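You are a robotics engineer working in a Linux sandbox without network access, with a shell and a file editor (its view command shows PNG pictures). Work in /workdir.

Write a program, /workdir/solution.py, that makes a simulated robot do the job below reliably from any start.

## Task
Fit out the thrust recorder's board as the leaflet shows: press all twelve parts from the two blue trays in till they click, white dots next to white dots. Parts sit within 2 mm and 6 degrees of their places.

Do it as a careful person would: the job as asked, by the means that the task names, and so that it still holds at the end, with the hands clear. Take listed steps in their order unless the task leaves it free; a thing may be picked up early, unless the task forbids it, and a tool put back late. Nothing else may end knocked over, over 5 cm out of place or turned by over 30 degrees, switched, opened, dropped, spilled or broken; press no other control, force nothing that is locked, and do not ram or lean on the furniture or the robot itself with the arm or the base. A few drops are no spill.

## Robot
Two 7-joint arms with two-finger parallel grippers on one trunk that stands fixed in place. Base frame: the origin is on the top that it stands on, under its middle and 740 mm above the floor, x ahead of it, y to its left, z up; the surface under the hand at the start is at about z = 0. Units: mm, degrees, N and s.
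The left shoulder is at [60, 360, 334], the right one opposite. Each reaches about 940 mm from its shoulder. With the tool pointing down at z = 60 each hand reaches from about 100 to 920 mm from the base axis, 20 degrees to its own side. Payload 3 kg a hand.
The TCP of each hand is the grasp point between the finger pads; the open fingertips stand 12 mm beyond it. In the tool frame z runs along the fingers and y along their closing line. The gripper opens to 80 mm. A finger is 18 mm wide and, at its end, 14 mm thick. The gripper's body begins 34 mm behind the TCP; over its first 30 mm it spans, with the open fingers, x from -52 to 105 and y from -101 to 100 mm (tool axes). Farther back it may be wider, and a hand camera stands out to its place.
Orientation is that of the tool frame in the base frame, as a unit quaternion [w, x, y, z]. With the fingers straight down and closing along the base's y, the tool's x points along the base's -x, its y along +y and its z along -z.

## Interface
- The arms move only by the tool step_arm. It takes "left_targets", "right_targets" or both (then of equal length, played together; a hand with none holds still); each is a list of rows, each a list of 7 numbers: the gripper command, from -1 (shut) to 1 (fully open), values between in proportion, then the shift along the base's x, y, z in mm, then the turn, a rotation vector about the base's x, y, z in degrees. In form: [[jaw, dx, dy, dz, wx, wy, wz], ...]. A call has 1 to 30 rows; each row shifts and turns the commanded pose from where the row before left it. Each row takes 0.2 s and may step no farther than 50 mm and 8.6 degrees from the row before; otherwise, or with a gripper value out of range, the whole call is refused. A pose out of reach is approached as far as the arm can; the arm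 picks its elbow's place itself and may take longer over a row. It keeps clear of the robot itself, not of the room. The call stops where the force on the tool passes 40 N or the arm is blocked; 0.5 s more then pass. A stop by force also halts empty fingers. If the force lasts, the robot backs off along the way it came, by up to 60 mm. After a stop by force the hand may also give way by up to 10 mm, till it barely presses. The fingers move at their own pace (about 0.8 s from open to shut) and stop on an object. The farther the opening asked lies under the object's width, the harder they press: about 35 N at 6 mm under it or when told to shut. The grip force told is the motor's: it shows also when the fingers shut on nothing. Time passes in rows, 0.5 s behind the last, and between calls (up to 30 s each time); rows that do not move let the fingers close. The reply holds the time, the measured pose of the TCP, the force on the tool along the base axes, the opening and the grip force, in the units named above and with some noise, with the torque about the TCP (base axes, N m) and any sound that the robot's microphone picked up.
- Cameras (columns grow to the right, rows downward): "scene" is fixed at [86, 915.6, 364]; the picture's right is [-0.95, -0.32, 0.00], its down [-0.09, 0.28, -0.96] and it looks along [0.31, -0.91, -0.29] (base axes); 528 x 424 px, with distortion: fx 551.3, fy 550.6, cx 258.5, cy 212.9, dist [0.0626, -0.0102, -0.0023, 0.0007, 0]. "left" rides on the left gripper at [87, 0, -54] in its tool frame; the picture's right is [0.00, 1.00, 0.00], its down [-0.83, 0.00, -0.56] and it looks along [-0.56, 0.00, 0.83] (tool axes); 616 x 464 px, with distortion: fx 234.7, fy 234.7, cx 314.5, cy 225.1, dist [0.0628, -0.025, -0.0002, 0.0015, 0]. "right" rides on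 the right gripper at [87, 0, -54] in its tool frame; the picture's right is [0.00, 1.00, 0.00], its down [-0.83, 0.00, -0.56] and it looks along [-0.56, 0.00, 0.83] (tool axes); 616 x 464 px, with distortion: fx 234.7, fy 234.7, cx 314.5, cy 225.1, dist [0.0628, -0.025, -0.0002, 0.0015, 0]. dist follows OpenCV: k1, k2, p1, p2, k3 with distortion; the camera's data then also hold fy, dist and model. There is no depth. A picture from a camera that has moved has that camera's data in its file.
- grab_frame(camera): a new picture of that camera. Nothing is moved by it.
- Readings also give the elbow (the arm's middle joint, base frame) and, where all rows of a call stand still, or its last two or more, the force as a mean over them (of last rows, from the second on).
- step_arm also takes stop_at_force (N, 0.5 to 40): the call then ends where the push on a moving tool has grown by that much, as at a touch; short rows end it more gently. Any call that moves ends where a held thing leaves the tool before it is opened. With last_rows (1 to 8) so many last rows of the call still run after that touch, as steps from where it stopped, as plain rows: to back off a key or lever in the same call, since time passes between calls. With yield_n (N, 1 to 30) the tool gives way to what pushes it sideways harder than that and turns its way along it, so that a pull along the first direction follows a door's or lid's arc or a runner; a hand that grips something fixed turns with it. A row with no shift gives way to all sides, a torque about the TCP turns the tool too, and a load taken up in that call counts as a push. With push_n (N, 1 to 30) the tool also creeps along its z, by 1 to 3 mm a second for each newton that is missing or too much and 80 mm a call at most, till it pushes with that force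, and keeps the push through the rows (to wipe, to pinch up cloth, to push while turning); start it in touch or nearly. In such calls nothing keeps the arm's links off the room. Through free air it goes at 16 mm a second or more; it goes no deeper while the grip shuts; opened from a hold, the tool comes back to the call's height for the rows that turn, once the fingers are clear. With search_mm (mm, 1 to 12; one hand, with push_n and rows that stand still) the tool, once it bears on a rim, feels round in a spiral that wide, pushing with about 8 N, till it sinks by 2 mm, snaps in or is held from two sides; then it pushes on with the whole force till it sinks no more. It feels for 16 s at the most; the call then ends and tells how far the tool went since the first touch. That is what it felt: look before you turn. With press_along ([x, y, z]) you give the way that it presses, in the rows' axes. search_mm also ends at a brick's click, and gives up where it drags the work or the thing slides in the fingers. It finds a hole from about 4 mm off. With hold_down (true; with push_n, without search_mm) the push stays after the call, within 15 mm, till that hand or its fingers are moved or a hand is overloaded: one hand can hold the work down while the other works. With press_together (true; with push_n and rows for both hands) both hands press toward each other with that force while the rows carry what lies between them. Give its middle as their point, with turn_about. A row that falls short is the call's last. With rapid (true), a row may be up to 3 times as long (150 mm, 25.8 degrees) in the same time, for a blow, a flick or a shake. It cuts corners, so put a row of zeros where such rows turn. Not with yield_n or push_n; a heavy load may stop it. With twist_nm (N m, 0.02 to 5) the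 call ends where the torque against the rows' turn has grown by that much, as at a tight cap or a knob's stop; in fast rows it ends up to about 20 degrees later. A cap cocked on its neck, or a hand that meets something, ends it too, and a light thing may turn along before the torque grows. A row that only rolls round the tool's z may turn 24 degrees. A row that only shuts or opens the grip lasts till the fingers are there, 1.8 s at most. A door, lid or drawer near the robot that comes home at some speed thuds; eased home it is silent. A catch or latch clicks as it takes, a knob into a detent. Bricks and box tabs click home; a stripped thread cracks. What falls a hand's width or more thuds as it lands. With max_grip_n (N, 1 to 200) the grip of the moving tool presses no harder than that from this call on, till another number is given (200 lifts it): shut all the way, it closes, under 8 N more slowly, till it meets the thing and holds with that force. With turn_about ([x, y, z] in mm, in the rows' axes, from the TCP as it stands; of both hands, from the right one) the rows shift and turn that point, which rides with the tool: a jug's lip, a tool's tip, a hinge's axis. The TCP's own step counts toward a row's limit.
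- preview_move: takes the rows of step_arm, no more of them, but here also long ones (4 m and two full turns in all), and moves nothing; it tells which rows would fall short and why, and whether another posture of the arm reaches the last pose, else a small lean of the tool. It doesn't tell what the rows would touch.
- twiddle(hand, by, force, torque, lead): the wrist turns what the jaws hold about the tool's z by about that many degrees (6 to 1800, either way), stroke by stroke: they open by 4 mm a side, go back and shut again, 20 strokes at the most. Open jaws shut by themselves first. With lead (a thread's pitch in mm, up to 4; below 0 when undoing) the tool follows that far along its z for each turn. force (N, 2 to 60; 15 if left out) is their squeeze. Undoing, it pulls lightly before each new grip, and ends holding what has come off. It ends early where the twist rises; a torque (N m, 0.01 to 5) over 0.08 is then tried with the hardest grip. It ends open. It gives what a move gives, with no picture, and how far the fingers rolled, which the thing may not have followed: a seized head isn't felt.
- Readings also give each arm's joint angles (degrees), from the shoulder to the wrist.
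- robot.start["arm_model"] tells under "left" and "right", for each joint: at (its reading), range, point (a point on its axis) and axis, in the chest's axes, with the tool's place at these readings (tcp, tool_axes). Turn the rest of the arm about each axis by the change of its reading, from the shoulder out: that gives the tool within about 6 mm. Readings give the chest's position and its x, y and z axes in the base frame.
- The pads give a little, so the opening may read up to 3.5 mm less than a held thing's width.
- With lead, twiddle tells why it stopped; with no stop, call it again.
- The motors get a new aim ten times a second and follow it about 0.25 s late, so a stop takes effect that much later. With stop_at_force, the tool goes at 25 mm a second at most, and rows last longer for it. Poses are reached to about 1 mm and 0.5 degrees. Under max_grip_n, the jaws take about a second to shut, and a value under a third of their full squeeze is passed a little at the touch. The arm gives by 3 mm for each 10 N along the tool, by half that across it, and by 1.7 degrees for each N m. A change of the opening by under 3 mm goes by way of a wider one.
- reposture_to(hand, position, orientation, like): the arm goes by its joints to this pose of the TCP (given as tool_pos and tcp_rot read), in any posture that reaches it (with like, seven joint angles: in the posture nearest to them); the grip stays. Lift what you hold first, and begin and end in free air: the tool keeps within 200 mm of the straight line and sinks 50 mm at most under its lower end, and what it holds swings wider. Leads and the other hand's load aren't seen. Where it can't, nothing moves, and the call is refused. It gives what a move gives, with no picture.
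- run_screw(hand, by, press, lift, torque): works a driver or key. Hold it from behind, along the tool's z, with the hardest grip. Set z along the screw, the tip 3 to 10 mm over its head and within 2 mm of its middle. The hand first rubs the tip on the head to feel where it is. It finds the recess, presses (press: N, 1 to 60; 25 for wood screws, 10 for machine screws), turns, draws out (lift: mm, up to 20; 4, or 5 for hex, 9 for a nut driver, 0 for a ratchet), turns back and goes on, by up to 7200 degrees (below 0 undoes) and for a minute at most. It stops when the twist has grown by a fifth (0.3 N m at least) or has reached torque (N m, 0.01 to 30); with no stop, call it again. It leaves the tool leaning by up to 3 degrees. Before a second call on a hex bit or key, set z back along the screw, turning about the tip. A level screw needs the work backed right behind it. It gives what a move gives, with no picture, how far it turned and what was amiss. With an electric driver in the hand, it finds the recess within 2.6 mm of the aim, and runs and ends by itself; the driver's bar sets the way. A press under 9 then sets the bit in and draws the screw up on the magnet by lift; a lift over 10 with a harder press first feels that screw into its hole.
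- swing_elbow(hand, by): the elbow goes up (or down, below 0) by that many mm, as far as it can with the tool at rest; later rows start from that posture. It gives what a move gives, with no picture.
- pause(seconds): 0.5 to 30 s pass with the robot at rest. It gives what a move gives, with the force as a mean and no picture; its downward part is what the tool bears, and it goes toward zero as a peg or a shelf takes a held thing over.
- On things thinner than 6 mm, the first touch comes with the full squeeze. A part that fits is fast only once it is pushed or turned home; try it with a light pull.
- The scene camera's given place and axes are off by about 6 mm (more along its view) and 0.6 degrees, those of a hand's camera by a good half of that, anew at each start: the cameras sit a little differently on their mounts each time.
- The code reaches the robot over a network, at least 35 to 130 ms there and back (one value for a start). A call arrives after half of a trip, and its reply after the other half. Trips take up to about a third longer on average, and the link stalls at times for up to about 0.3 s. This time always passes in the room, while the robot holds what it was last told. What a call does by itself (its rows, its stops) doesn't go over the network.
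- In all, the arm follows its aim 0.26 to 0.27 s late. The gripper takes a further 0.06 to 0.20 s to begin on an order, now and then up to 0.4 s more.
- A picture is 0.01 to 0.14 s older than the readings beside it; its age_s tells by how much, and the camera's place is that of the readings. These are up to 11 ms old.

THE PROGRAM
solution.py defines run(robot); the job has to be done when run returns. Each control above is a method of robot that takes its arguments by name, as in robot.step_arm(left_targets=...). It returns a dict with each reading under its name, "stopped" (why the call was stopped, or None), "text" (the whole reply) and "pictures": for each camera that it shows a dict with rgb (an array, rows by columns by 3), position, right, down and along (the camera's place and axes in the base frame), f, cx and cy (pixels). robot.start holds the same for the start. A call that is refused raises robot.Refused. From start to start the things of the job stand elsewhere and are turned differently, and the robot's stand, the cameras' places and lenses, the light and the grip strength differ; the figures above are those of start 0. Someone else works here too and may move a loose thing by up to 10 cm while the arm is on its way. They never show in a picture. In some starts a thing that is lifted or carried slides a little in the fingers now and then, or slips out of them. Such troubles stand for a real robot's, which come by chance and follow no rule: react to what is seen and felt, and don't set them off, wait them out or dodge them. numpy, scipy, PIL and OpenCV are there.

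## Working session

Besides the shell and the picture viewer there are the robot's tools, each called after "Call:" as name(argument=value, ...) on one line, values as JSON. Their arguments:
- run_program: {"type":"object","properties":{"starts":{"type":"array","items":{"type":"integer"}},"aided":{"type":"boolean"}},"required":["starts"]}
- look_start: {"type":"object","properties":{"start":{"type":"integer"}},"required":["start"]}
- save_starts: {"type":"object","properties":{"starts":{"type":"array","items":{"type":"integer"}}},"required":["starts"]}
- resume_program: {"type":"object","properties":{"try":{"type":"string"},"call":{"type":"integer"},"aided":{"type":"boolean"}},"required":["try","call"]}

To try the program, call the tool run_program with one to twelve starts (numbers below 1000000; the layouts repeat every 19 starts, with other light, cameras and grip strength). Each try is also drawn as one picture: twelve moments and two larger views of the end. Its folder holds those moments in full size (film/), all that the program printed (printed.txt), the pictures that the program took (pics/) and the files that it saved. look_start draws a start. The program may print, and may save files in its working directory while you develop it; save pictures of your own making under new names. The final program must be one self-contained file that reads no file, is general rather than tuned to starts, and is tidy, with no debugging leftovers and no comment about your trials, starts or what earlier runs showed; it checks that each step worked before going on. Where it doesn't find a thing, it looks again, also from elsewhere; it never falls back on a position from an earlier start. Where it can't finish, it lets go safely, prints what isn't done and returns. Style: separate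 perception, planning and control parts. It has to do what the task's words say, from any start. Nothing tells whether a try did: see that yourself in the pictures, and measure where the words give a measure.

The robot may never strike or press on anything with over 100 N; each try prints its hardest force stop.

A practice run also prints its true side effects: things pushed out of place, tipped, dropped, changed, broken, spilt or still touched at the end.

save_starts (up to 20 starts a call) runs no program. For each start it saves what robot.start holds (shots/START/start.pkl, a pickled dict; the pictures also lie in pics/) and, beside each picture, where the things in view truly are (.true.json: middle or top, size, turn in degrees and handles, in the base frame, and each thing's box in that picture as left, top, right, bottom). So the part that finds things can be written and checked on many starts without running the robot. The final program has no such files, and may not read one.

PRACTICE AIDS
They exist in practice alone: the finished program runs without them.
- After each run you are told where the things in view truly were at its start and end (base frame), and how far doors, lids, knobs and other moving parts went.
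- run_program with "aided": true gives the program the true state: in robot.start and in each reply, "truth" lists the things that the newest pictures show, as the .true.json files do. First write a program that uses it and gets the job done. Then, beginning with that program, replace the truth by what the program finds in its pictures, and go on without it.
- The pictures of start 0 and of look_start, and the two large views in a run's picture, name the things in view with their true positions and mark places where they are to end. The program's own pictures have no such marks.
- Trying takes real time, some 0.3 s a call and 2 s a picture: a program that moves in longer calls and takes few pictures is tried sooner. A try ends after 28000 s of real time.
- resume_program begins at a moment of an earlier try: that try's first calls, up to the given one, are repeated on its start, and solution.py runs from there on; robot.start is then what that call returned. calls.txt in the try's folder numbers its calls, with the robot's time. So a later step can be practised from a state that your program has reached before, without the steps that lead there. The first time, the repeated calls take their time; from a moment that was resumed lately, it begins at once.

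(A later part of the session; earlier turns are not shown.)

```bash
cd /workdir; cat src/n_sight.py; cat src/f_parts.py
```

```text
# ======================================================================================================================
# Planning: where to look from
# ======================================================================================================================

EYE_PLACE, EYE_SLANT = np.array([87., 0, -54]), 34.

# Between the hands, in their own axes: where the taker starts, the two poses that it looks from, and the giver's retreat.
STAND_OFF, LOOK_ASKANCE, LOOK_CLOSE, BACK_OFF = (Pose([x, 0, -z]) for x, z in ((0, 110), (-45, 70), (0, 22), (0, 70)))


def vantage(target, yaw, tilt, slant, distance, aside=0.):
    """The tool's pose from which its camera sees a target from that distance, and that far from straight above."""
    turn = hand_turn(yaw, tilt)
    return Pose(target - distance * hand_turn(yaw, slant) @ rot(X * aside)[:, 2] - turn @ EYE_PLACE, turn)


def overhead_poses(y, x=390.):
    """Poses for a look straight down from high above, the best first."""
    return [vantage(np.array([x - back, y, 0]), 0, -EYE_SLANT, 0, 340) for back in (0, 40, 80)]


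def survey_places(middle, count):
    """The places (y, x) to survey the table from: a row across it and two near the robot; not the same each time."""
    shift = (0, 35, -35)[count % 3]
    row = [(middle + offset + shift, 390 - abs(shift)) for offset in (-410, -240, -70, 70, 240, 410)]
    return row + [(y + shift / 2, 240.) for y in (-150, 150)]


def parking_poses(hand):
    """Where a hand waits, high up at its own side; the best first."""
    return [Pose([x, 350 * side_of(hand), z], DOWN) for x, z in ((350, 660), (400, 570), (430, 470))]


def calibration_poses(hand, board):
    """For each of several quite different views of the board, the poses that would do, the best first."""
    ahead = bearing(hand, board.p) / 3
    wishes = ((0, -32, 0, 50), (0, 8, 0, -50), (-75, -15, 0, 0), (-35, -30, -40, -40), (35, 0, -20, 40), (75, -15, 0, 0))
    return [[vantage(board.p + [x, y, DECK_Z], ahead + yaw * share, tilt, tilt + EYE_SLANT - 4, distance)
             for distance, share in ((155, 1), (185, 1), (185, .6), (230, .6))] for yaw, tilt, x, y in wishes]


def new_angle_on(place, finding, views):
    """A measure of misfit for the direction of a look: first from above, then unlike the others and at the part's top."""
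    top = finding.pose.R[:, 2] if finding else Z

    def misfit(direction):
        if not views:
            return angle_between(direction, Z)
        nearest = min(angle_between(direction, view.camera.p - place) for view in views)
        return 1.5 * max(0, 38 - nearest) + (abs(top[2]) < .7) * max(0, angle_between(direction, top) - 55)

    return misfit


def close_poses(scene, tools, target, misfit, liked):
    """Hands and poses for a close look at a place, the best first.

    `tools` has each hand's present pose, `misfit` tells by how many degrees a direction to look from is off the wish.
    """
    choices = []
    for yaw, tilt, dip, aside, distance in itertools.product(range(-180, 180, 30), (12, 0, -20, -35, -50), (4, -12, -30),
                                                             (0, 25, -25), (130, 170, 220)):
        pose = vantage(target, yaw, tilt, tilt + EYE_SLANT + dip, distance, aside)
        direction = pose(EYE_PLACE) - target
        if angle_between(direction, Z) < 52:
            cost = misfit(direction) / 7 + (distance - 130) / 25 + (abs(dip) + abs(aside)) / 30 + abs(tilt + 10) / 40
            for hand, tool in tools.items():
                swing = abs(wrist_turn(hand, pose) - wrist_turn(hand, tool))
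                choices.append((cost + strain(hand, pose) + swing / 120 + 3 * (hand != liked), hand, pose))
    obstacles, seen = scene.obstacles(), collections.Counter()
    for cost, hand, pose in sorted(choices, key=first):
        body, eye, turn = hand_boxes(FULL_OPENING).at(pose), pose(EYE_PLACE), (hand, *pose.R.round(2).flat)
        if (np.isfinite(cost) and seen[turn] < 2 and body.bottom() > 30 and body.gap(obstacles) > 6
                and Boxes.rod(eye, target + 20 * unit(eye - target)).gap(scene.bulky) > 0):
            seen[turn] += 1
            yield hand, pose


# ======================================================================================================================
# Perception: a close look at a part
# ======================================================================================================================

def in_plain_light(view, hidden):
    """A view as it would be in even light, judged by the table and the trays where they are not hidden."""
    red, green, blue = np.moveaxis(view.rgb + 1e-3, -1, 0)
    wood = (1.1 * green < red) & (red < 1.6 * green) & (.45 * green < blue) & (blue < .85 * green)
    tray = (1.2 * red < blue) & (blue < 1.9 * red) & (1.1 * red < green) & (1.04 * green < blue)
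    weight = (((wood | tray) & view.clear & ~hidden) + 1e-4).astype(np.float32)
    level = green / np.where(tray, PAINTS['tray'].colour[1], PAINTS['wood'].colour[1]).astype(np.float32)
    sums = cv2.resize(np.dstack([level * weight, weight]), None, fx=.125, fy=.125, interpolation=cv2.INTER_AREA)
    sums = blur(sums, 3.) + .03 * blur(sums, 12.)
    plain = copy.copy(view)
    plain.rgb = view.rgb / cv2.resize(sums[..., 0] / sums[..., 1], view.size[::-1])[..., None]
    return plain


def rests(kind):
    """The ways in which a part may lie, each with how unlikely it is: on its pins, a side, an end or its head."""
    upright, head = (np.eye(3), 0.), (rot(X * 180), 1.)
    if kind.is_flat:
        return [upright, head] + [(rot(X * 74 * sign), 2.) for sign in (1, -1)]
    if kind.is_round:
        return [upright, head, (rot(X * 90), .5)] + [(rot(X * 37 * sign), 1.) for sign in (1, -1) if kind is BUZZER]
    signs = (1, -1) if kind.key == 360 else (1,)
    return [upright, head] + [(rot(axis * 90 * sign), odds) for axis, odds in ((X, 0.), (Y, 1.)) for sign in signs]


def lowest(kind, pose):
    """The height of a part's lowest point."""
    return float(pose(kind.shape.corners)[:, 2].min())


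class Evidence:
    """For the pixels of a patch, how much better each material explains them than what is known to be there."""

    FLOOR = .3

    def __init__(self, patch, known):
        self.patch, self.view, self.maps = patch, patch.view, {}
        self.ground = sum(PAINTS[name].likelihood(patch.image) for name in ('wood', 'tray')) / 2
        for shape, pose in known:
            for material, mask in self.masks(shape, pose).items():
                near = grow(mask, 2)
                self.ground[near] = np.maximum(self.ground[near], PAINTS[material].likelihood(patch.image[near]))

    def masks(self, shape, pose):
        """For each material of a shape, the pixels that it covers."""
        if self.view.depth(pose(shape.box)).min() < 20:
            return {}
        self.patch.shape = shape
        names = sorted(set(shape.materials))
        canvas = np.array([0] + [names.index(name) + 1 for name in shape.materials], np.uint8)[self.patch.draw(pose)]
        seen = np.flatnonzero(np.bincount(canvas.ravel()))
        return {names[number - 1]: canvas == number for number in seen if number}

    def of(self, material):
        if material not in self.maps:
            odds = (PAINTS[material].likelihood(self.patch.image) + self.FLOOR) / (self.ground + self.FLOOR)
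            self.maps[material] = (np.log(odds) * self.patch.clear * (material != 'pin')).astype(np.float32)
        return self.maps[material]

    def scores(self, shape, pose, reach):
        """The evidence for a shape at a pose, for each shift of its drawing by up to so many pixels."""
        total = np.zeros((2 * reach + 1,) * 2, np.float32)
        for material, mask in self.masks(shape, pose).items():
            x, y, width, height = cv2.boundingRect(mask.astype(np.uint8))
            field = np.pad(self.of(material), reach)[y:y + height + 2 * reach, x:x + width + 2 * reach]
            total += cv2.matchTemplate(field, mask[y:y + height, x:x + width].astype(np.float32), cv2.TM_CCORR)
        return total

    def marks(self, kind, pose):
        """The evidence for white dots and dark holes, in light or shade: how they differ from the face round them."""
        masks, total = self.masks(kind.shape, pose), 0.
        for material, measure in (('dot', self.patch.image.min(2) + .03), ('hole', 1 / (self.patch.image.max(2) + .03))):
            if material in masks and kind.colour in masks:
                mark = masks[material] & self.patch.clear
                ring = masks[kind.colour] & grow(mark, 3) & ~grow(mark, 1)
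                if ring.any():
                    total += float(np.clip(np.log(measure[mark] / np.median(measure[ring])) / .04 - 3, -5, 10).sum())
        return total

    def comb(self, shape, pose):
        """The evidence for a few pins, which mirror all colours: how they stand out from the gaps between them."""
        pins, *gaps = (self.masks(shape, pose @ Pose(shift * X)).get('pin') for shift in (0, 2.55, -2.55))
        if pins is None or any(gap is None for gap in gaps):
            return 0.
        step = self.patch.image[pins].mean(0) - np.mean([self.patch.image[gap].mean(0) for gap in gaps], axis=0)
        return float(pins.sum() * min(norm(step) / .02, 8))

    def details(self, kind, pose):
        """The evidence for those small things that tell which way round a part is."""
        return self.marks(kind, pose) + (kind in (PLUG, BUZZER) and self.comb(kind.shape, pose))


def gather(views, place, radius, known):
    """The evidence round a place in each of the views that show it."""
    room = Shape([block('', 0, 0, 2 * radius, 2 * radius, -14, 18)])
    return [Evidence(patch, known) for patch in (Patch(view, room, Pose(place), 4) for view in views) if patch.usable]


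def weigh(clues, kind, pose):
    """The evidence for a part at a pose: in all, and for each pixel that it covers."""
    layers = [clue.of(material)[mask & clue.patch.clear] for clue in clues
              for material, mask in clue.masks(kind.shape, pose).items()]
    total = float(sum(layer.sum() for layer in layers))
    return total + sum(clue.details(kind, pose) for clue in clues), total / max(sum(layer.size for layer in layers), 100)


def fit_part(kind, views, pose, slack, steps=COARSE_TO_FINE, axes=np.eye(3)):
    return align([Patch(view, kind.shape, pose) for view in views], pose, np.array(slack, float), steps, axes)


def rough_poses(kind, clues, place, floor, reach):
    """For every way of lying and every turn, the best place near the given one; the likeliest first."""
    shape, span = kind.shape, np.arange(-reach, reach + .1, .7)
    offsets = np.stack(np.meshgrid(span, span, [0, 2, 4, 6.5, 9, 12]), -1).reshape(-1, 3)
    guesses = []
    for rest, odds in rests(kind):
        middle = np.array([*place[:2], floor - lowest(kind, Pose(-rest @ shape.middle, rest))])
        shifts = [np.round(clue.view.project(middle + offsets) - clue.view.project(middle)).astype(int) for clue in clues]
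        for yaw in range(0, kind.key if abs(rest[2, 2]) > .5 else 360, 12):
            turn = rot(Z * yaw) @ rest
            pose, total = Pose(middle - turn @ shape.middle, turn), 0
            for clue, shift in zip(clues, shifts):
                most = abs(shift).max()
                total = total + clue.scores(shape, pose, most)[shift[:, 1] + most, shift[:, 0] + most]
            guesses.append((total.max() * (1 - .03 * odds), odds, pose.shifted(offsets[total.argmax()])))
    return sorted(guesses, key=first, reverse=True)


def likely_starts(kind, clues, place, floor, reach):
    """The few likeliest rough poses that are quite unlike each other, with how unlikely each way of lying is."""
    starts = []
    for _, odds, pose in rough_poses(kind, clues, place, floor, reach):
        if len(starts) < 6 - 2 * kind.is_round and all(kind.turn_of_outline(pose, other) > 35 for _, other in starts):
            starts.append((odds, pose))
    if kind.is_round:
        odds, pose = starts[0]
        starts.append((odds, pose @ Pose(2 * kind.body.mean(0), rot(X * 180))))
    return starts


def best_roll(kind, clues, pose):
    """The turn about its own axis that brings a part's dot and pins to where the views show them."""
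    return max((Pose(R=rot(Z * roll)) for roll in range(0, kind.key, 10 if kind.is_round else 180)),
               key=lambda turn: sum(clue.details(kind, pose @ turn) for clue in clues))


Finding = collections.namedtuple('Finding', 'kind pose strength margin')


def recognise(kinds, views, place, floor, known, reach=7):
    """Which of the kinds lies near a place, and how, by views in plain light. None if none of them does.

    The finding's strength is its evidence for each pixel, its margin the share by which it beats any other reading.
    """
    clues = gather(views, [*place[:2], floor + 10], max(kind.radius for kind in kinds) + reach, known)
    if len(clues) < min(len(views), 2):
        return None
    found = []
    for kind in kinds:
        for odds, pose in likely_starts(kind, clues, place, floor, reach):
            pose = fit_part(kind, views, pose, [4, 4, 3, .1, .1, 8], (2., 1., 1., 0., 0., 0.))
            if kind is BUZZER:
                pose = pose @ best_roll(kind, clues, pose)
            found.append((weigh(clues, kind, pose)[0] * (1 - .03 * odds), odds, kind, pose))
    for _, odds, kind, pose in sorted(found, key=first, reverse=True)[:3]:
        tilted = fit_part(kind, views, pose, [4, 4, 4, 15, 15, 8])
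        if norm(pose.twist_to(tilted)[3:5]) > 7 + 8 * kind.is_round:
            found.append((weigh(clues, kind, tilted)[0] * (.98 - .03 * odds), odds, kind, tilted))
    evidence, _, kind, pose = max(found, key=first)
    rival = max([0] + [one[0] for one in found if one[2] is not kind or kind.turn_of_outline(one[3], pose) > 45])
    pose = fit_part(kind, views, pose, [4, 4, 3, .1, .1, 30], FINE)
    strength = min(weigh([clue], kind, pose)[1] for clue in clues)
    return Finding(kind, pose, strength, 1 - rival / evidence) if strength > .6 else None


def refit(kind, views, pose, known, slack):
    """A part's pose by new views, given a close one; and the strength of the evidence for it in the last view."""
    pose = fit_part(kind, views, pose, slack)
    return pose, weigh(gather(views[-1:], pose(kind.shape.middle), kind.radius + 3, known), kind, pose)[1]


def slid_to_fit(kind, views, pose, direction, reach):
    """A pose slid along a direction to where the views show the part. Fingers beside the part don't mislead this."""
    patches = [patch for patch in (Patch(view, kind.shape, pose, 28) for view in views) if patch.usable]
    clues = gather(views, pose(kind.shape.middle), kind.radius + reach, ()) if kind is BUZZER else []

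    def misfit(slide):
        slid = pose.shifted(slide * direction)
        return (sum(patch.blotchiness(slid) + .02 * abs(slide) for patch in patches)
                - .4 * sum(weigh([clue], kind, slid)[1] for clue in clues))

    return pose.shifted(direction * min(sorted(np.arange(-reach, reach + .1, .5), key=abs), key=misfit))


def buzzer_spin(view, pose):
    """How far the buzzer is turned from a pose, by the line from the hole in its top to its dot; 0 if they don't show."""
    pitch = .15
    grid = np.stack(np.meshgrid(*[np.arange(-60, 61) * pitch] * 2, [15.05]), -1)[:, :, 0]
    radius = np.linalg.norm(grid[..., :2], axis=2)
    light = np.log(cv2.remap(view.rgb.min(2), np.float32(view.project(pose(grid))), None, cv2.INTER_CUBIC).clip(0) + .03)
    light = np.clip(light - np.median(light[radius < 5.5]), -.05, .55)
    hole, dot = (blur(light, .6 * size / pitch) - blur(light, 1.3 * size / pitch) for size in (1.2, 1.75))

    def likeness(spin):
        shift = np.c_[np.eye(2), -(rot(Z * spin) @ BUZZER_DOT)[:2] / pitch]
        return np.sqrt((hole.clip(0) * cv2.warpAffine(dot, shift, dot.shape).clip(0))[radius < 2.5].max())

    spin = max(range(-48, 49), key=likeness)
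    return spin if likeness(spin) > .1 else 0


def spun_to_fit(view, pose):
    """The held buzzer's pose, turned toward what a view shows. Seen aslant, its dot tells most on the near side."""
    spin = buzzer_spin(view, pose)
    doubt = 1.6 if angle_between(BUZZER_DOT, pose.inv()(view.camera.p) * FLAT[:3]) < 60 else 3.5
    return pose @ Pose(R=rot(Z * spin * (1 if abs(spin) > 2.5 * doubt else 4 / (4 + doubt ** 2))))


def fit_grip(view, kind, grip, side, is_sideways):
    """A held part's pose in the tool's frame, given the one it had and the side that it is held from.

    One view tells little about distance, so the part is taken to have slid only up or down, or else only sideways.
    """
    pose = view.tool @ grip
    up, line = pose.R @ side, view.tool.R[:, 1]
    axes = np.array([np.cross(line, up), line, up]).T
    way, slack = (axes[:, 0], [1, 1, .1]) if is_sideways else (up, [.1, 1, 1])
    pose = fit_part(kind, [view], slid_to_fit(kind, [view], pose, way, 6), slack + [.3, .3, 1], (0.,) * 4, axes)
    return view.tool.inv() @ (spun_to_fit(view, pose) if kind is BUZZER and side[2] > .7 else pose)


def fit_offered(kind, givers_view, views, pose):
    """A part that one hand holds out, by that hand's view and the other's views of its top.

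    Gives its pose, the turn about its axis that puts its dot right, and the evidence for that dot.
    """
    pose = slid_to_fit(kind, views, pose, unit(pose(kind.shape.middle) - givers_view.camera.p), 6)
    pose = fit_part(kind, [givers_view] + views, pose, [2, 2, 2, 1.5, 1.5, 1.5], (1., 1., 0., 0., 0., 0.))
    clues = gather(views, pose(kind.shape.middle), kind.radius + 3, ())
    facing = best_roll(kind, clues, pose)
    if kind.is_round:
        facing = pose.inv() @ fit_part(kind, views, pose @ facing, [.01, .01, .01, .01, .01, 10], FINE, pose.R)
    return pose, facing, sum(clue.marks(kind, pose @ facing) for clue in clues)
```

```bash
cd /workdir/dev; cat pics.py rv.py lib.py t_calls.py | head -120; export OMP_NUM_THREADS=1; python3 t_calls.py 96 394 416 | cut -c1-220
```

```text
from replay import *
R=records(rundir(sys.argv[1]))
crop=[int(v) for v in os.environ.get('CROP','0,464,0,616').split(',')]; sc=float(os.environ.get('SC',.7)); ims=[]
for n in sys.argv[2:]:
    k=int(n)
    while R[k][0]!='grab_frame': k-=1
    im=list(unpack(R[k][2])['pictures'].values())[0]['rgb'][crop[0]:crop[1],crop[2]:crop[3]][::-1,::-1,::-1]
    im=cv2.resize(im,None,fx=sc,fy=sc,interpolation=cv2.INTER_CUBIC if sc>1 else cv2.INTER_AREA); cv2.putText(im,str(k),(3,14),0,.5,(255,255,255),1); ims.append(im)
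tile(ims,min(len(ims),max(1,1700//ims[0].shape[1])))
"""views of a recorded run by call number, with logged calibration; truth by call"""
from replay import *
import re
class Run:
    def __init__(s,run,wb=True):
        s.dir=rundir(run); s.R=records(s.dir); s.st=unpack(s.R[0][2]); s.L=open(s.dir+'/log.txt').read().split('\n'); s.rd=dict(s.st)
        class Rb:
            start=s.st
            def grab_frame(q,camera): return s.r
        s.A={h:Arm(Rb(),h,s.rd,collections.Counter()) for h in SHOULDERS}; s.wb=wb
        for l in s.L:
            if ' calibrate ' in l:
                a=[np.array(x.split(),float) for x in re.findall(r'\[([^\]]*)\]',l)]; n=int(l.split()[0])
                while s.R[n][0]!='grab_frame': n-=1
                h=s.R[n][1]['camera']; s.A[h].eye=Pose(a[0],rot(a[1])); s.A[h].table_z=a[2][2]; s.board0=Pose(a[2],rot(Z*float(l.split(']')[-1].split()[0])))
        for n in s.grabs(0,25): s.view(n)
    def grabs(s,a,b): return [n for n in range(a,min(b+1,len(s.R))) if s.R[n][0]=='grab_frame']
    def view(s,n):
        k=n
        while k and (s.R[k][0] not in('step_arm','reposture_to') or isinstance(s.R[k][2],str)): k-=1
        s.rd.update(s.R[k][2]); s.r=unpack(s.R[n][2]); a=s.A[s.R[n][1]['camera']]; v=a.look(); v.width=a.width; v.n=n
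        if not s.wb: v.rgb*=np.median(a.casts,0)
        return v
    def truth(s,a,b):
        T=[]
        for n in range(min(b,len(s.R)-1),a-1,-1):
            r=s.R[n][2]
            for t in (r.get('truth') or []) if isinstance(r,dict) and s.R[n][0]=='grab_frame' else []:
                if not any(u['name']==t['name'] and norm(np.subtract(u['centre'],t['centre']))<3 for u in T): T.append(t)
        return T
def kind_of(t):
    w=t['name'].split(); return KN.get(w[1]) if len(w)>1 and 'tray' not in w else None
import glob,pickle,os,sys,time,json
for _f in sorted(glob.glob('/workdir/src/[a-y]_*.py')): exec(compile(open(_f).read(),_f,'exec'))
np.set_printoptions(precision=2,suppress=True,linewidth=170)
def load(f): return pickle.load(open(f,'rb'))
def tile(ims,cols,out='/workdir/dev/v.png'):
    h=max(i.shape[0] for i in ims); w=max(i.shape[1] for i in ims)
    ims=[cv2.copyMakeBorder(i,0,h-i.shape[0],0,w-i.shape[1],0) for i in ims]
    while len(ims)%cols: ims.append(ims[0]*0)
    cv2.imwrite(out,np.vstack([np.hstack(ims[i:i+cols]) for i in range(0,len(ims),cols)]))
def overlay(patch,pose,px=220,text='',lines=True):
    im=np.clip(patch.image[...,::-1]*255,0,255).astype(np.uint8)
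    im=cv2.resize(im,None,fx=4,fy=4,interpolation=cv2.INTER_CUBIC)
    if lines and pose is not None:
        c=patch.draw(pose,4); e=(c!=np.roll(c,1,0))|(c!=np.roll(c,1,1)); im[e]=(255,0,255)
    s=px/max(im.shape[:2]); im=np.ascontiguousarray(cv2.resize(im,None,fx=s,fy=s,interpolation=cv2.INTER_AREA)[::-1,::-1])
    cv2.putText(im,text,(2,11),0,.38,(255,255,255),1); return im
def mounts(run): return {h:(Pose(m[0],m[1]),Pose(m[2],m[3])) for h,m in load(f'{run}/mounts.pkl').items()}
def getview(f,mount=None):
    d=load(f); h=d['hand']
    v=View(d['pic'],mount or mounts(os.path.dirname(f))[h][0]); v.tool=v.told@Pose(*d['eye']).inv(); v.truth=d['truth']; v.hand=h; v.width=d['width']
    v.clear&=~grow(v.outline(Shape(finger_solids(d['width'])+HAND_SOLIDS[:1]),v.tool),4); return v
def u8(im): return np.ascontiguousarray(np.clip(im[...,::-1]*255,0,255).astype(np.uint8))
KN={'amplifier':AMPLIFIER,'current':CURRENT,'processor':PROCESSOR,'clock':CLOCK,'display':DISPLAY,'relay':RELAY,'buzzer':BUZZER,'terminal':PLUG,'fuse':FUSE,'menu':KNOB}
def fitfile(f):
    n,p,R=load(f); return [k for k in KINDS if k.name==n][0],Pose(p,R)
from replay import *
np.set_printoptions(precision=0,suppress=True,linewidth=220)
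def pose(r,h): return Pose(r[h+'_tool_pos'],Rotation.from_quat(np.roll(r[h+'_tcp_rot'],-1)).as_matrix())
R=records(rundir(sys.argv[1])); a,b=int(sys.argv[2]),int(sys.argv[3])
for i in range(a,b+1):
    n,k,r=R[i]; h=k.get('hand') or k.get('camera') or [x for x in k if 'targets' in x][0][:-8]
    s=f'{i} {n[:7]} {h[0]} '
    if n=='reposture_to': s+=f"to {np.array(k['position'])} like {np.array(k['like'])} "
    if n in('step_arm','preview_move'): rows=np.array(k[h+'_targets']); s+=f"{len(rows)}r sum {rows[:,1:].sum(0)} jaw {(rows[-1,0]+1)*40:.0f} "
    if isinstance(r,str): s+='REFUSED'
    elif n=='preview_move': s+='ok' if 'every row' in r['text'] else r['text'][-260:]
    elif n!='grab_frame':
        p=pose(r,h); s+=f"-> {p.p} y{yaw_of(p):.0f} t{angle_between(-p.R[:,2],Z):.0f} q {np.array(r[h+'_joint angles'])} w{r[h+'_gripper_width']:.1f} F{np.array(r[h+'_ft_force'])} {(r['stopped'] or '')[:60]} "+' '.join(l for l in r['text'].split('\n') if l.startswith('heard'))
    print(s.replace('  ',' ').replace('  ',' '))
394 step_ar r 3r sum [ 0. -0. 0. -0. 0. 0.] jaw 0 -> [400. -5. 144.] y90 t45 q [ 37. 8. 6. 144. 99. 31. -139.] w13.0 F[ 0. -0. 0.] 
395 grab_fr r 
396 step_ar l 2r sum [0. 0. 0. 0. 0. 0.] jaw 24 -> [350. 349. 661.] y-0 t0 q [ 2. -36. 0. 102. 0. 113. 2.] w23.9 F[-1. -0. -0.] 
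397 repostu l to [402. 93. 235.] like [ 31. -14. -2. 155. 73. 41. -121.] -> [402. 93. 234.] y-91 t45 q [ 30. -14. -0. 155. 74. 41. -121.] w23.9 F[ 0. 0. -1.] 
398 preview l 2r sum [ -1. -62. -62. 0. 0. -0.] jaw 24 ok
399 step_ar l 3r sum [ 0. 0. 0. 0. 0. -0.] jaw 24 -> [403. 94. 235.] y-91 t45 q [ 30. -14. -1. 155. 73. 41. -121.] w23.9 F[-0. -0. -1.] 
400 preview l 1r sum [ -1. -61. 3. 0. 0. 0.] jaw 24 ok
401 step_ar l 4r sum [ -1. -61. 3. 0. 0. 0.] jaw 24 -> [402. 33. 239.] y-91 t45 q [ 34. -9. 4. 150. 78. 36. -118.] w23.9 F[0. 0. 0.] 
402 grab_fr l 
403 preview l 2r sum [ -2. -2. -66. 0. -0. -0.] jaw 24 ok
404 step_ar l 6r sum [ -2. -2. -66. 0. -0. -0.] jaw 24 -> [400. 30. 172.] y-91 t45 q [ 34. 1. 4. 148. 91. 34. -133.] w23.9 F[0. 0. 2.] 
405 grab_fr l 
406 step_ar l 3r sum [ 1. -5. -9. -2. 2. -2.] jaw 24 -> [401. 25. 163.] y-93 t47 q [ 34. 4. 4. 146. 90. 38. -134.] w23.9 F[-0. 0. 0.] 
407 step_ar l 5r sum [ 1. 0. -0. 0. -0. 0.] jaw 24 -> [401. 26. 162.] y-93 t47 q [ 34. 4. 4. 146. 90. 38. -134.] w23.9 F[ 0. 0. -0.] 
408 step_ar l 5r sum [ 0. -1. 1. -0. 0. 0.] jaw 24 -> [401. 25. 164.] y-93 t47 q [ 33. 4. 4. 146. 89. 38. -133.] w23.9 F[ 0. -1. -0.] 
409 step_ar l 5r sum [ 0. 1. -1. 0. -0. 0.] jaw 24 -> [403. 26. 162.] y-93 t47 q [ 33. 4. 4. 146. 89. 38. -134.] w23.9 F[ 0. 0. -1.] 
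410 step_ar l 5r sum [-1. -1. 1. 0. -0. 0.] jaw 24 -> [400. 25. 163.] y-93 t47 q [ 34. 4. 4. 146. 90. 38. -134.] w23.9 F[ 0. 0. -0.] 
411 step_ar l 3r sum [-1. -6. -5. 0. 0. 0.] jaw 24 -> [399. 20. 159.] y-93 t47 q [ 34. 5. 5. 146. 91. 37. -135.] w23.9 F[ 1. -0. -0.] 
412 step_ar l 1r sum [-0. -1. -1. 0. 0. 0.] jaw 24 -> [399. 19. 158.] y-93 t47 q [ 34. 5. 5. 146. 91. 37. -135.] w23.9 F[ 0. -0. -0.] 
413 step_ar l 2r sum [0. 0. 0. 0. 0. 0.] jaw 0 -> [400. 20. 159.] y-93 t47 q [ 34. 5. 5. 146. 92. 37. -135.] w0.0 F[-0. -0. -0.] 
414 step_ar l 2r sum [0. 0. 0. 0. 0. 0.] jaw 0 -> [400. 20. 159.] y-93 t47 q [ 34. 5. 5. 146. 92. 37. -135.] w0.0 F[0. 0. 1.] 
415 step_ar l 2r sum [0. 0. 0. 0. 0. 0.] jaw 22 -> [399. 19. 158.] y-93 t47 q [ 34. 5. 5. 146. 92. 37. -135.] w22.0 F[-1. 0. 0.] 
416 step_ar l 7r sum [ 5. 65. 62. 0. 0. 0.] jaw 22 -> [404. 84. 220.] y-93 t47 q [ 29. -10. 0. 153. 76. 43. -125.] w22.0 F[0. 0. 1.] 
```

```bash
cd /workdir/dev; export OMP_NUM_THREADS=1; CROP=150,464,200,430 SC=2 python3 pics.py 96 395 402 405; cat replay.py | head -60
```

```text
"""replay(run, upto) re-runs the present code on a recorded try; gives the Fitter at that call."""
import lib
lib.REPLAY=True
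exec(compile(open('/workdir/dev/z_log.py').read(),'z_log','exec'),lib.__dict__)
from lib import *
class _S: n=0; truth=[]; t=0
lib.SPY=_S(); lib.LOG=open(os.devnull,'w')
class Done(BaseException): pass
def records(run):
    R=[]
    with open(run+'/rec.pkl','rb') as f:
        while True:
            try: R.append(pickle.load(f))
            except EOFError: return R
def unpack(r): return {**r,'pictures':{c:{**p,'rgb':cv2.imdecode(p['rgb'],1)} for c,p in r['pictures'].items()}}
def rundir(s): return s if '/' in str(s) else sorted(glob.glob(f'/workdir/runs/*_start{s}'))[-1]
class Fake:
    class Refused(Exception): pass
    def __init__(s,run,upto): s.R=records(rundir(run)); s.start=unpack(s.R[0][2]); s.i=0; s.upto=upto
    def __getattr__(s,n):
        def f(**k):
            s.i+=1
            if s.i>s.upto or s.i>=len(s.R): raise Done
            if s.R[s.i][0]!=n: print('DIVERGED at',s.i,n,s.R[s.i][0]); raise Done
            r=s.R[s.i][2]
            if isinstance(r,str): raise s.Refused(r)
            return unpack(r)
        return f
def replay(run,upto=10**9,quiet=True):
    lib.SPY=Spy(Fake(run,upto)); f=Fitter(lib.SPY)
    if not quiet: lib.LOG=sys.stdout
    try: f.work()
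    except Done: pass
    return f
def grabbed(run,mount):
    """all views of a recorded run, by call number"""
    R=records(rundir(run)); st=unpack(R[0][2]); V={}; rd=dict(st)
    class Rb:
        start=st
        def grab_frame(s,camera): return s.r
    rb=Rb(); A={h:Arm(rb,h,rd) for h in SHOULDERS}
    for h in A: A[h].mount=mount[h]
    class Lazy(dict):
        def __missing__(s,n):
            k=n
            while R[k][0]!='step_arm': k-=1
            rd.update(R[k][2]); rb.r=unpack(R[n][2]); v=A[R[n][1]['camera']].look(); v.truth=rb.r.get('truth'); v.width=A[v.hand].width; return v
    return Lazy(),R
def logged(run):
    import re
    L=[l for l in open(rundir(run)+'/log.txt') if ' calibrate ' in l]; R=records(rundir(run)); M={}; B={}
    for l in L:
        a=[np.array(x.split(),float) for x in re.findall(r'\[([^\]]*)\]',l)]; n=int(l.split()[0])
        while R[n][0]!='grab_frame': n-=1
        h=R[n][1]['camera']; M[h]=Pose(a[0],rot(a[1])); B[h]=Pose(a[2],rot(Z*float(l.split(']')[-1].split()[0])))
    return M,B
```

View /workdir/dev/v.png

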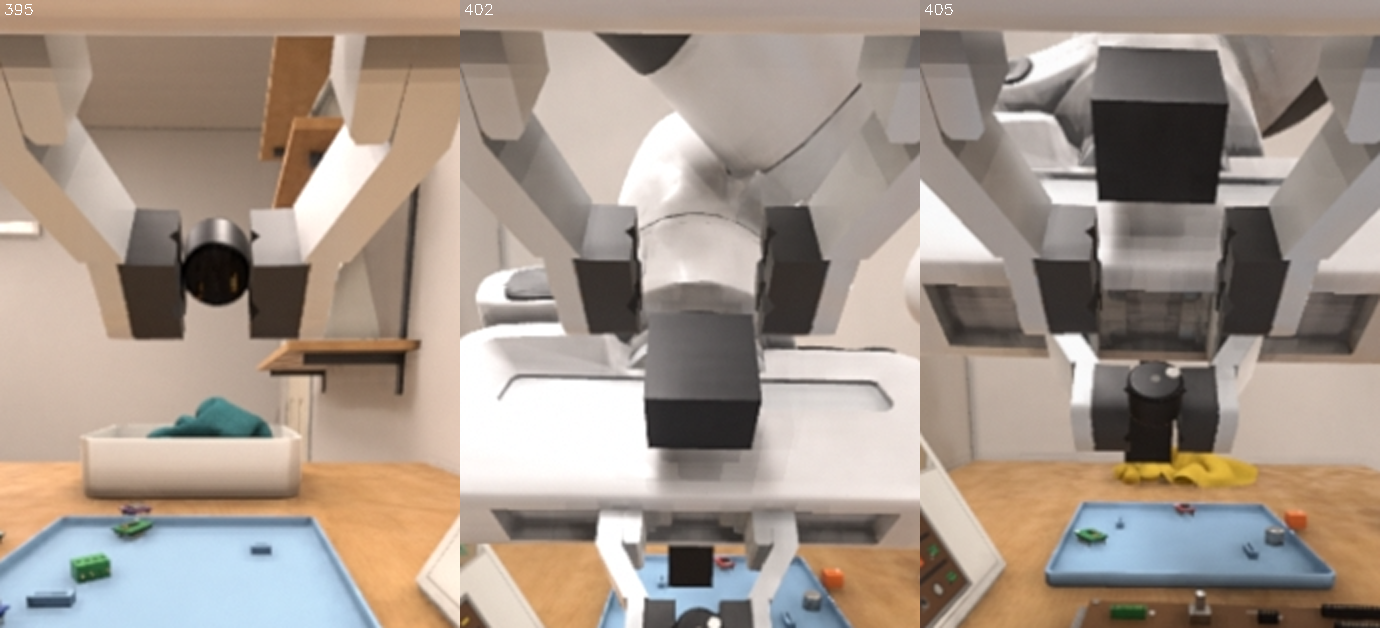

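```bash
cd /workdir; sed -n 1,230p src/d_view.py
```

```text
# ======================================================================================================================
# Perception: pictures, and fitting shapes to them
# ======================================================================================================================

def blur(image, sigma):
    return cv2.GaussianBlur(image, (0, 0), sigma, borderType=cv2.BORDER_REPLICATE).reshape(image.shape)


def grow(mask, radius):
    kernel = cv2.getStructuringElement(cv2.MORPH_ELLIPSE, (2 * radius + 1, 2 * radius + 1))
    return cv2.dilate(mask.astype(np.uint8), kernel) > 0


def fill_in(image, known):
    """The image with its unknown pixels replaced by the nearby known ones."""
    weight = known.astype(np.float32)[..., None]
    both = np.concatenate([image * weight, weight], axis=2)
    size = (both.shape[1], both.shape[0])
    wide = cv2.resize(blur(cv2.resize(both, None, fx=.25, fy=.25, interpolation=cv2.INTER_AREA), 2.), size)
    mix = blur(both, 1.5) + 3e-3 * wide + 1e-6 * both.mean((0, 1))
    return mix[..., :3] / np.maximum(mix[..., 3:], 1e-12)


def camera_of(picture):
    u, _, vt = np.linalg.svd(np.array([picture['right'], picture['down'], picture['along']], float).T)
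    return Pose(picture['position'], u @ vt)


class View:
    """A hand's picture freed of lens distortion. `eye` is the camera's pose on the tool, `clear` the usable pixels."""

    lens_maps = {}

    def __init__(self, picture, hand, tool, eye):
        self.hand, self.tool, self.camera = hand, tool, tool @ eye
        self.focal = np.array([picture['f'], picture.get('fy', picture['f'])])
        self.centre = np.array([picture['cx'], picture['cy']])
        self.size = picture['rgb'].shape[:2]
        lens = (*self.focal, *self.centre, *picture.get('dist', np.zeros(5)), *self.size)
        if lens not in self.lens_maps:
            matrix = np.array([[lens[0], 0, lens[2]], [0, lens[1], lens[3]], [0, 0, 1]])
            self.lens_maps[lens] = cv2.initUndistortRectifyMap(matrix, np.array(lens[4:9]), None, matrix,
                                                               self.size[::-1], cv2.CV_32FC1)
        across, down = self.lens_maps[lens]
        self.rgb = cv2.remap(np.ascontiguousarray(picture['rgb']), across, down, cv2.INTER_CUBIC,
                             borderMode=cv2.BORDER_REPLICATE).astype(np.float32) / 255
        self.clear = self.whole = (across > 1) & (across < self.size[1] - 2) & (down > 1) & (down < self.size[0] - 2)

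    def mounted(self, eye):
        """The same view, with the camera at another place on the tool."""
        view = copy.copy(self)
        view.camera = self.tool @ eye
        return view

    def without(self, shape, pose):
        """The same view, with a shape masked out."""
        view = copy.copy(self)
        view.clear = self.clear & ~grow(self.outline(shape, pose), 4)
        return view

    def colour_cast(self):
        """How the camera tints each colour, judged by the table, which must fill much of the view."""
        hues = (self.rgb + 1e-3) / (self.rgb[..., 1:2] + 1e-3) / WOOD_HUE
        return np.median(hues[self.clear & (abs(np.log(hues)) < .25).all(2)], axis=0)

    def unmasked(self):
        view = copy.copy(self)
        view.clear = self.whole
        return view

    def depth(self, points):
        return (np.asarray(points, float) - self.camera.p) @ self.camera.R[:, 2]

    def project(self, points):
        local = (np.asarray(points, float) - self.camera.p) @ self.camera.R
        return local[..., :2] / np.maximum(local[..., 2:], 1.) * self.focal + self.centre

    def rays(self, pixels):
        """Directions through the pixels, scaled to a depth of one."""
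        flat = (np.asarray(pixels, float) - self.centre) / self.focal
        return np.concatenate([flat, np.ones(flat.shape[:-1] + (1,))], axis=-1) @ self.camera.R.T

    def on_level(self, pixels, z):
        rays = self.rays(pixels)
        return self.camera.p + rays * ((z - self.camera.p[2]) / np.minimum(rays[..., 2:], -1e-3))

    def sees(self, points):
        """Which of the points fall on usable pixels."""
        u, v = np.moveaxis(np.round(self.project(points)).astype(int), -1, 0)
        inside = (self.depth(points) > 20) & (u >= 0) & (u < self.size[1]) & (v >= 0) & (v < self.size[0])
        return inside & self.clear[np.clip(v, 0, self.size[0] - 1), np.clip(u, 0, self.size[1] - 1)]

    def outline(self, shape, pose):
        """The pixels that a shape covers."""
        mask = np.zeros(self.size, np.uint8)
        for low, high in zip(shape.low, shape.high):
            corners = pose(list(itertools.product(*zip(low, high))))
            corners = corners[self.depth(corners) > 5]
            if len(corners) > 2:
                pixels = np.clip(self.project(corners), -9000, 9000)
                cv2.fillConvexPoly(mask, cv2.convexHull(np.round(pixels).astype(np.int32)), 1)
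        return mask > 0


class Patch:
    """The piece of a view round one shape. It compares the picture with a drawing of the shape at a given pose."""

    SOFTNESS = .85
    OUTLIER = .07

    def __init__(self, view, shape, pose, margin=12, hidden=None):
        self.view, self.shape = view, shape
        corners = pose(shape.box)
        pixels = view.project(corners)
        self.origin = np.maximum(np.floor(pixels.min(0)) - margin, 0).astype(int)
        end = np.minimum(np.ceil(pixels.max(0)) + margin, view.size[::-1]).astype(int)
        self.usable = bool(view.depth(corners).min() > 20 and (end - self.origin).min() > min(margin, 12) + 4)
        if self.usable:
            self.window = np.s_[self.origin[1]:end[1], self.origin[0]:end[0]]
            self.image = view.rgb[self.window]
            self.clear = view.clear[self.window] & (True if hidden is None else ~hidden[self.window])
            self.size = self.clear.shape
            self.usable = self.clear.mean() > .15

    def draw(self, pose, fine=1):
        pixels = self.view.project(pose(self.shape.corners)) - self.origin
        return self.shape.draw(pixels, pose.inv()(self.view.camera.p), self.size, fine)

    def cover(self, pose, fine=4):
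        """The shades that are in view, and for each how much of each pixel it covers."""
        canvas = self.draw(pose, fine)
        rows, columns = np.nonzero(canvas)
        numbers = canvas[rows, columns]
        shades = np.flatnonzero(np.bincount(numbers, minlength=1))
        cells = ((rows // fine) * self.size[1] + columns // fine) * len(shades) + np.searchsorted(shades, numbers)
        counts = np.bincount(cells, minlength=self.clear.size * len(shades))
        return shades - 1, counts.reshape(*self.size, len(shades)).astype(np.float32) / fine ** 2

    def compare(self, pose, coarse=0., fine=4):
        """Paints the drawing in the colours that suit the picture best; gives what is left over and the edges."""
        shades, cover = self.cover(pose, fine)
        if not len(shades):
            return None
        behind = fill_in(self.image, self.clear & ~grow(cover.sum(2) > .2, 2 + int(coarse)))
        image = blur(self.image, coarse) if coarse else self.image
        cover = blur(cover, np.hypot(self.SOFTNESS, coarse))
        alpha = cover.sum(2)
        used = (alpha > .01) & ~grow(~self.clear, 1 + int(coarse))
        weights, own = cover[used], (image - (1 - alpha[..., None]) * behind)[used]
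        mean = (weights.T @ image[used] + 1e-3) / (weights.sum(0)[:, None] + 2e-3)
        colours = np.linalg.solve(weights.T @ weights + .2 * np.eye(len(shades)), weights.T @ own + .2 * mean)
        painted = cover @ np.clip(colours, 0, 1).astype(np.float32)
        edges = [np.gradient(painted, axis=k)[used] - np.gradient(alpha, axis=k)[used][:, None] * behind[used]
                 for k in (1, 0)]
        return used, own - painted[used], edges

    def blotchiness(self, pose):
        """How unevenly the faces of the drawing are coloured in the picture. What lies behind the shape doesn't count."""
        cover = blur(self.cover(pose, 3)[1], self.SOFTNESS)
        inside = cover.sum(2) > .9
        weights, own = cover[inside], np.log(self.image[inside] + .1)
        colours = np.linalg.solve(weights.T @ weights + .05 * np.eye(weights.shape[1]),
                                  weights.T @ own + .05 * own.mean(0))
        return float(np.log1p(((own - weights @ colours) ** 2).sum(1) / .1 ** 2).mean())

    def surface(self, pose, rays):
        """Roughly where rays meet the shape, or pass it: their first points on the boxes round its solids."""
        eye, local = pose.inv()(self.view.camera.p), rays @ pose.R
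        bulky = np.argsort(-np.prod(self.shape.high - self.shape.low, axis=1))[:4]
        steps = 1 / np.where(abs(local) < 1e-6, 1e-6, local)[:, None]
        one, two = (self.shape.low[bulky] - eye) * steps, (self.shape.high[bulky] - eye) * steps
        enter, leave = np.minimum(one, two).max(2), np.maximum(one, two).min(2)
        miss = np.maximum(enter - leave, 0)
        best = np.argmin(enter + 100 * miss, axis=1)
        depth = np.take_along_axis(enter - miss / 2, best[:, None], 1)
        span = self.view.depth(pose(self.shape.box))
        return self.view.camera.p + rays * np.clip(depth, span.min(), span.max())

    def equations(self, pose, coarse=0.):
        """Normal equations for the twist of the shape that would make the drawing match the picture better."""
        compared = self.compare(pose, coarse, 2 if coarse else 4)
        if compared is None:
            return np.zeros((6, 6)), np.zeros(6)
        used, rest, (du, dv) = compared
        sharp = (du ** 2 + dv ** 2).sum(1) > 1e-4 / (1 + coarse) ** 2
        rest, du, dv = rest[sharp], du[sharp], dv[sharp]
        pixels = np.argwhere(used)[sharp, ::-1] + self.origin
        view = self.view
        points = self.surface(pose, view.rays(pixels))
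        flat, axes = (pixels - view.centre) / view.focal, view.camera.R.T
        flows = [(axes[k] - flat[:, k:k + 1] * axes[2]) * (view.focal[k] / view.depth(points))[:, None] for k in (0, 1)]
        flows = [np.c_[flow, np.radians(np.cross(points - pose.p, flow))] for flow in flows]
        slopes = -(du[:, :, None] * flows[0][:, None] + dv[:, :, None] * flows[1][:, None])
        trust = 1 / np.sqrt(1 + (rest ** 2).sum(1) / self.OUTLIER ** 2) / .1 ** 2
        weighted = (slopes * trust[:, None, None]).reshape(-1, 6)
        return weighted.T @ slopes.reshape(-1, 6), weighted.T @ rest.ravel()

    def guarded_equations(self, pose, coarse=0.):
        """The same, allowing for the shape being a little untrue: above all, one view says little about distance."""
        matrix, pull = self.equations(pose, coarse)
        middle = pose(self.shape.middle)
        ray, doubt, lever = middle - self.view.camera.p, np.diag([.1] * 3 + [1.] * 3) ** 2, np.eye(6)
        doubt[:3, :3] += np.outer(ray, ray) * .025 ** 2
        lever[:3, 3:] = np.radians(skew(middle - pose.p))
        damping = np.linalg.inv(np.eye(6) + matrix @ lever @ doubt @ lever.T)
        return damping @ matrix, damping @ pull


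COARSE_TO_FINE = (2., 2., 2., 1., 1., 0., 0., 0., 0.)
FINE = (1., 0., 0., 0.)
FLAT = np.array([1, 1, 0, 0, 0, 1.])


def align(patches, pose, slack, steps=COARSE_TO_FINE, axes=np.eye(3)):
    """Moves a pose till its drawings match the patches. Slack is how far it may be off, along and about the axes."""
    frame = np.kron(np.eye(2), axes)
    stiffness = frame @ np.diag(1 / np.maximum(slack, 1e-3) ** 2) @ frame.T
    start = pose
    for coarse in steps:
        sums = [patch.guarded_equations(pose, coarse) for patch in patches if patch.usable]
        matrix = stiffness + sum(s[0] for s in sums)
        step = np.linalg.solve(matrix, stiffness @ pose.twist_to(start) + sum(s[1] for s in sums))
        pose = pose.nudged(1.3 * step / max(1, norm(step[:3]) / 2, norm(step[3:]) / 8))
    return pose
```

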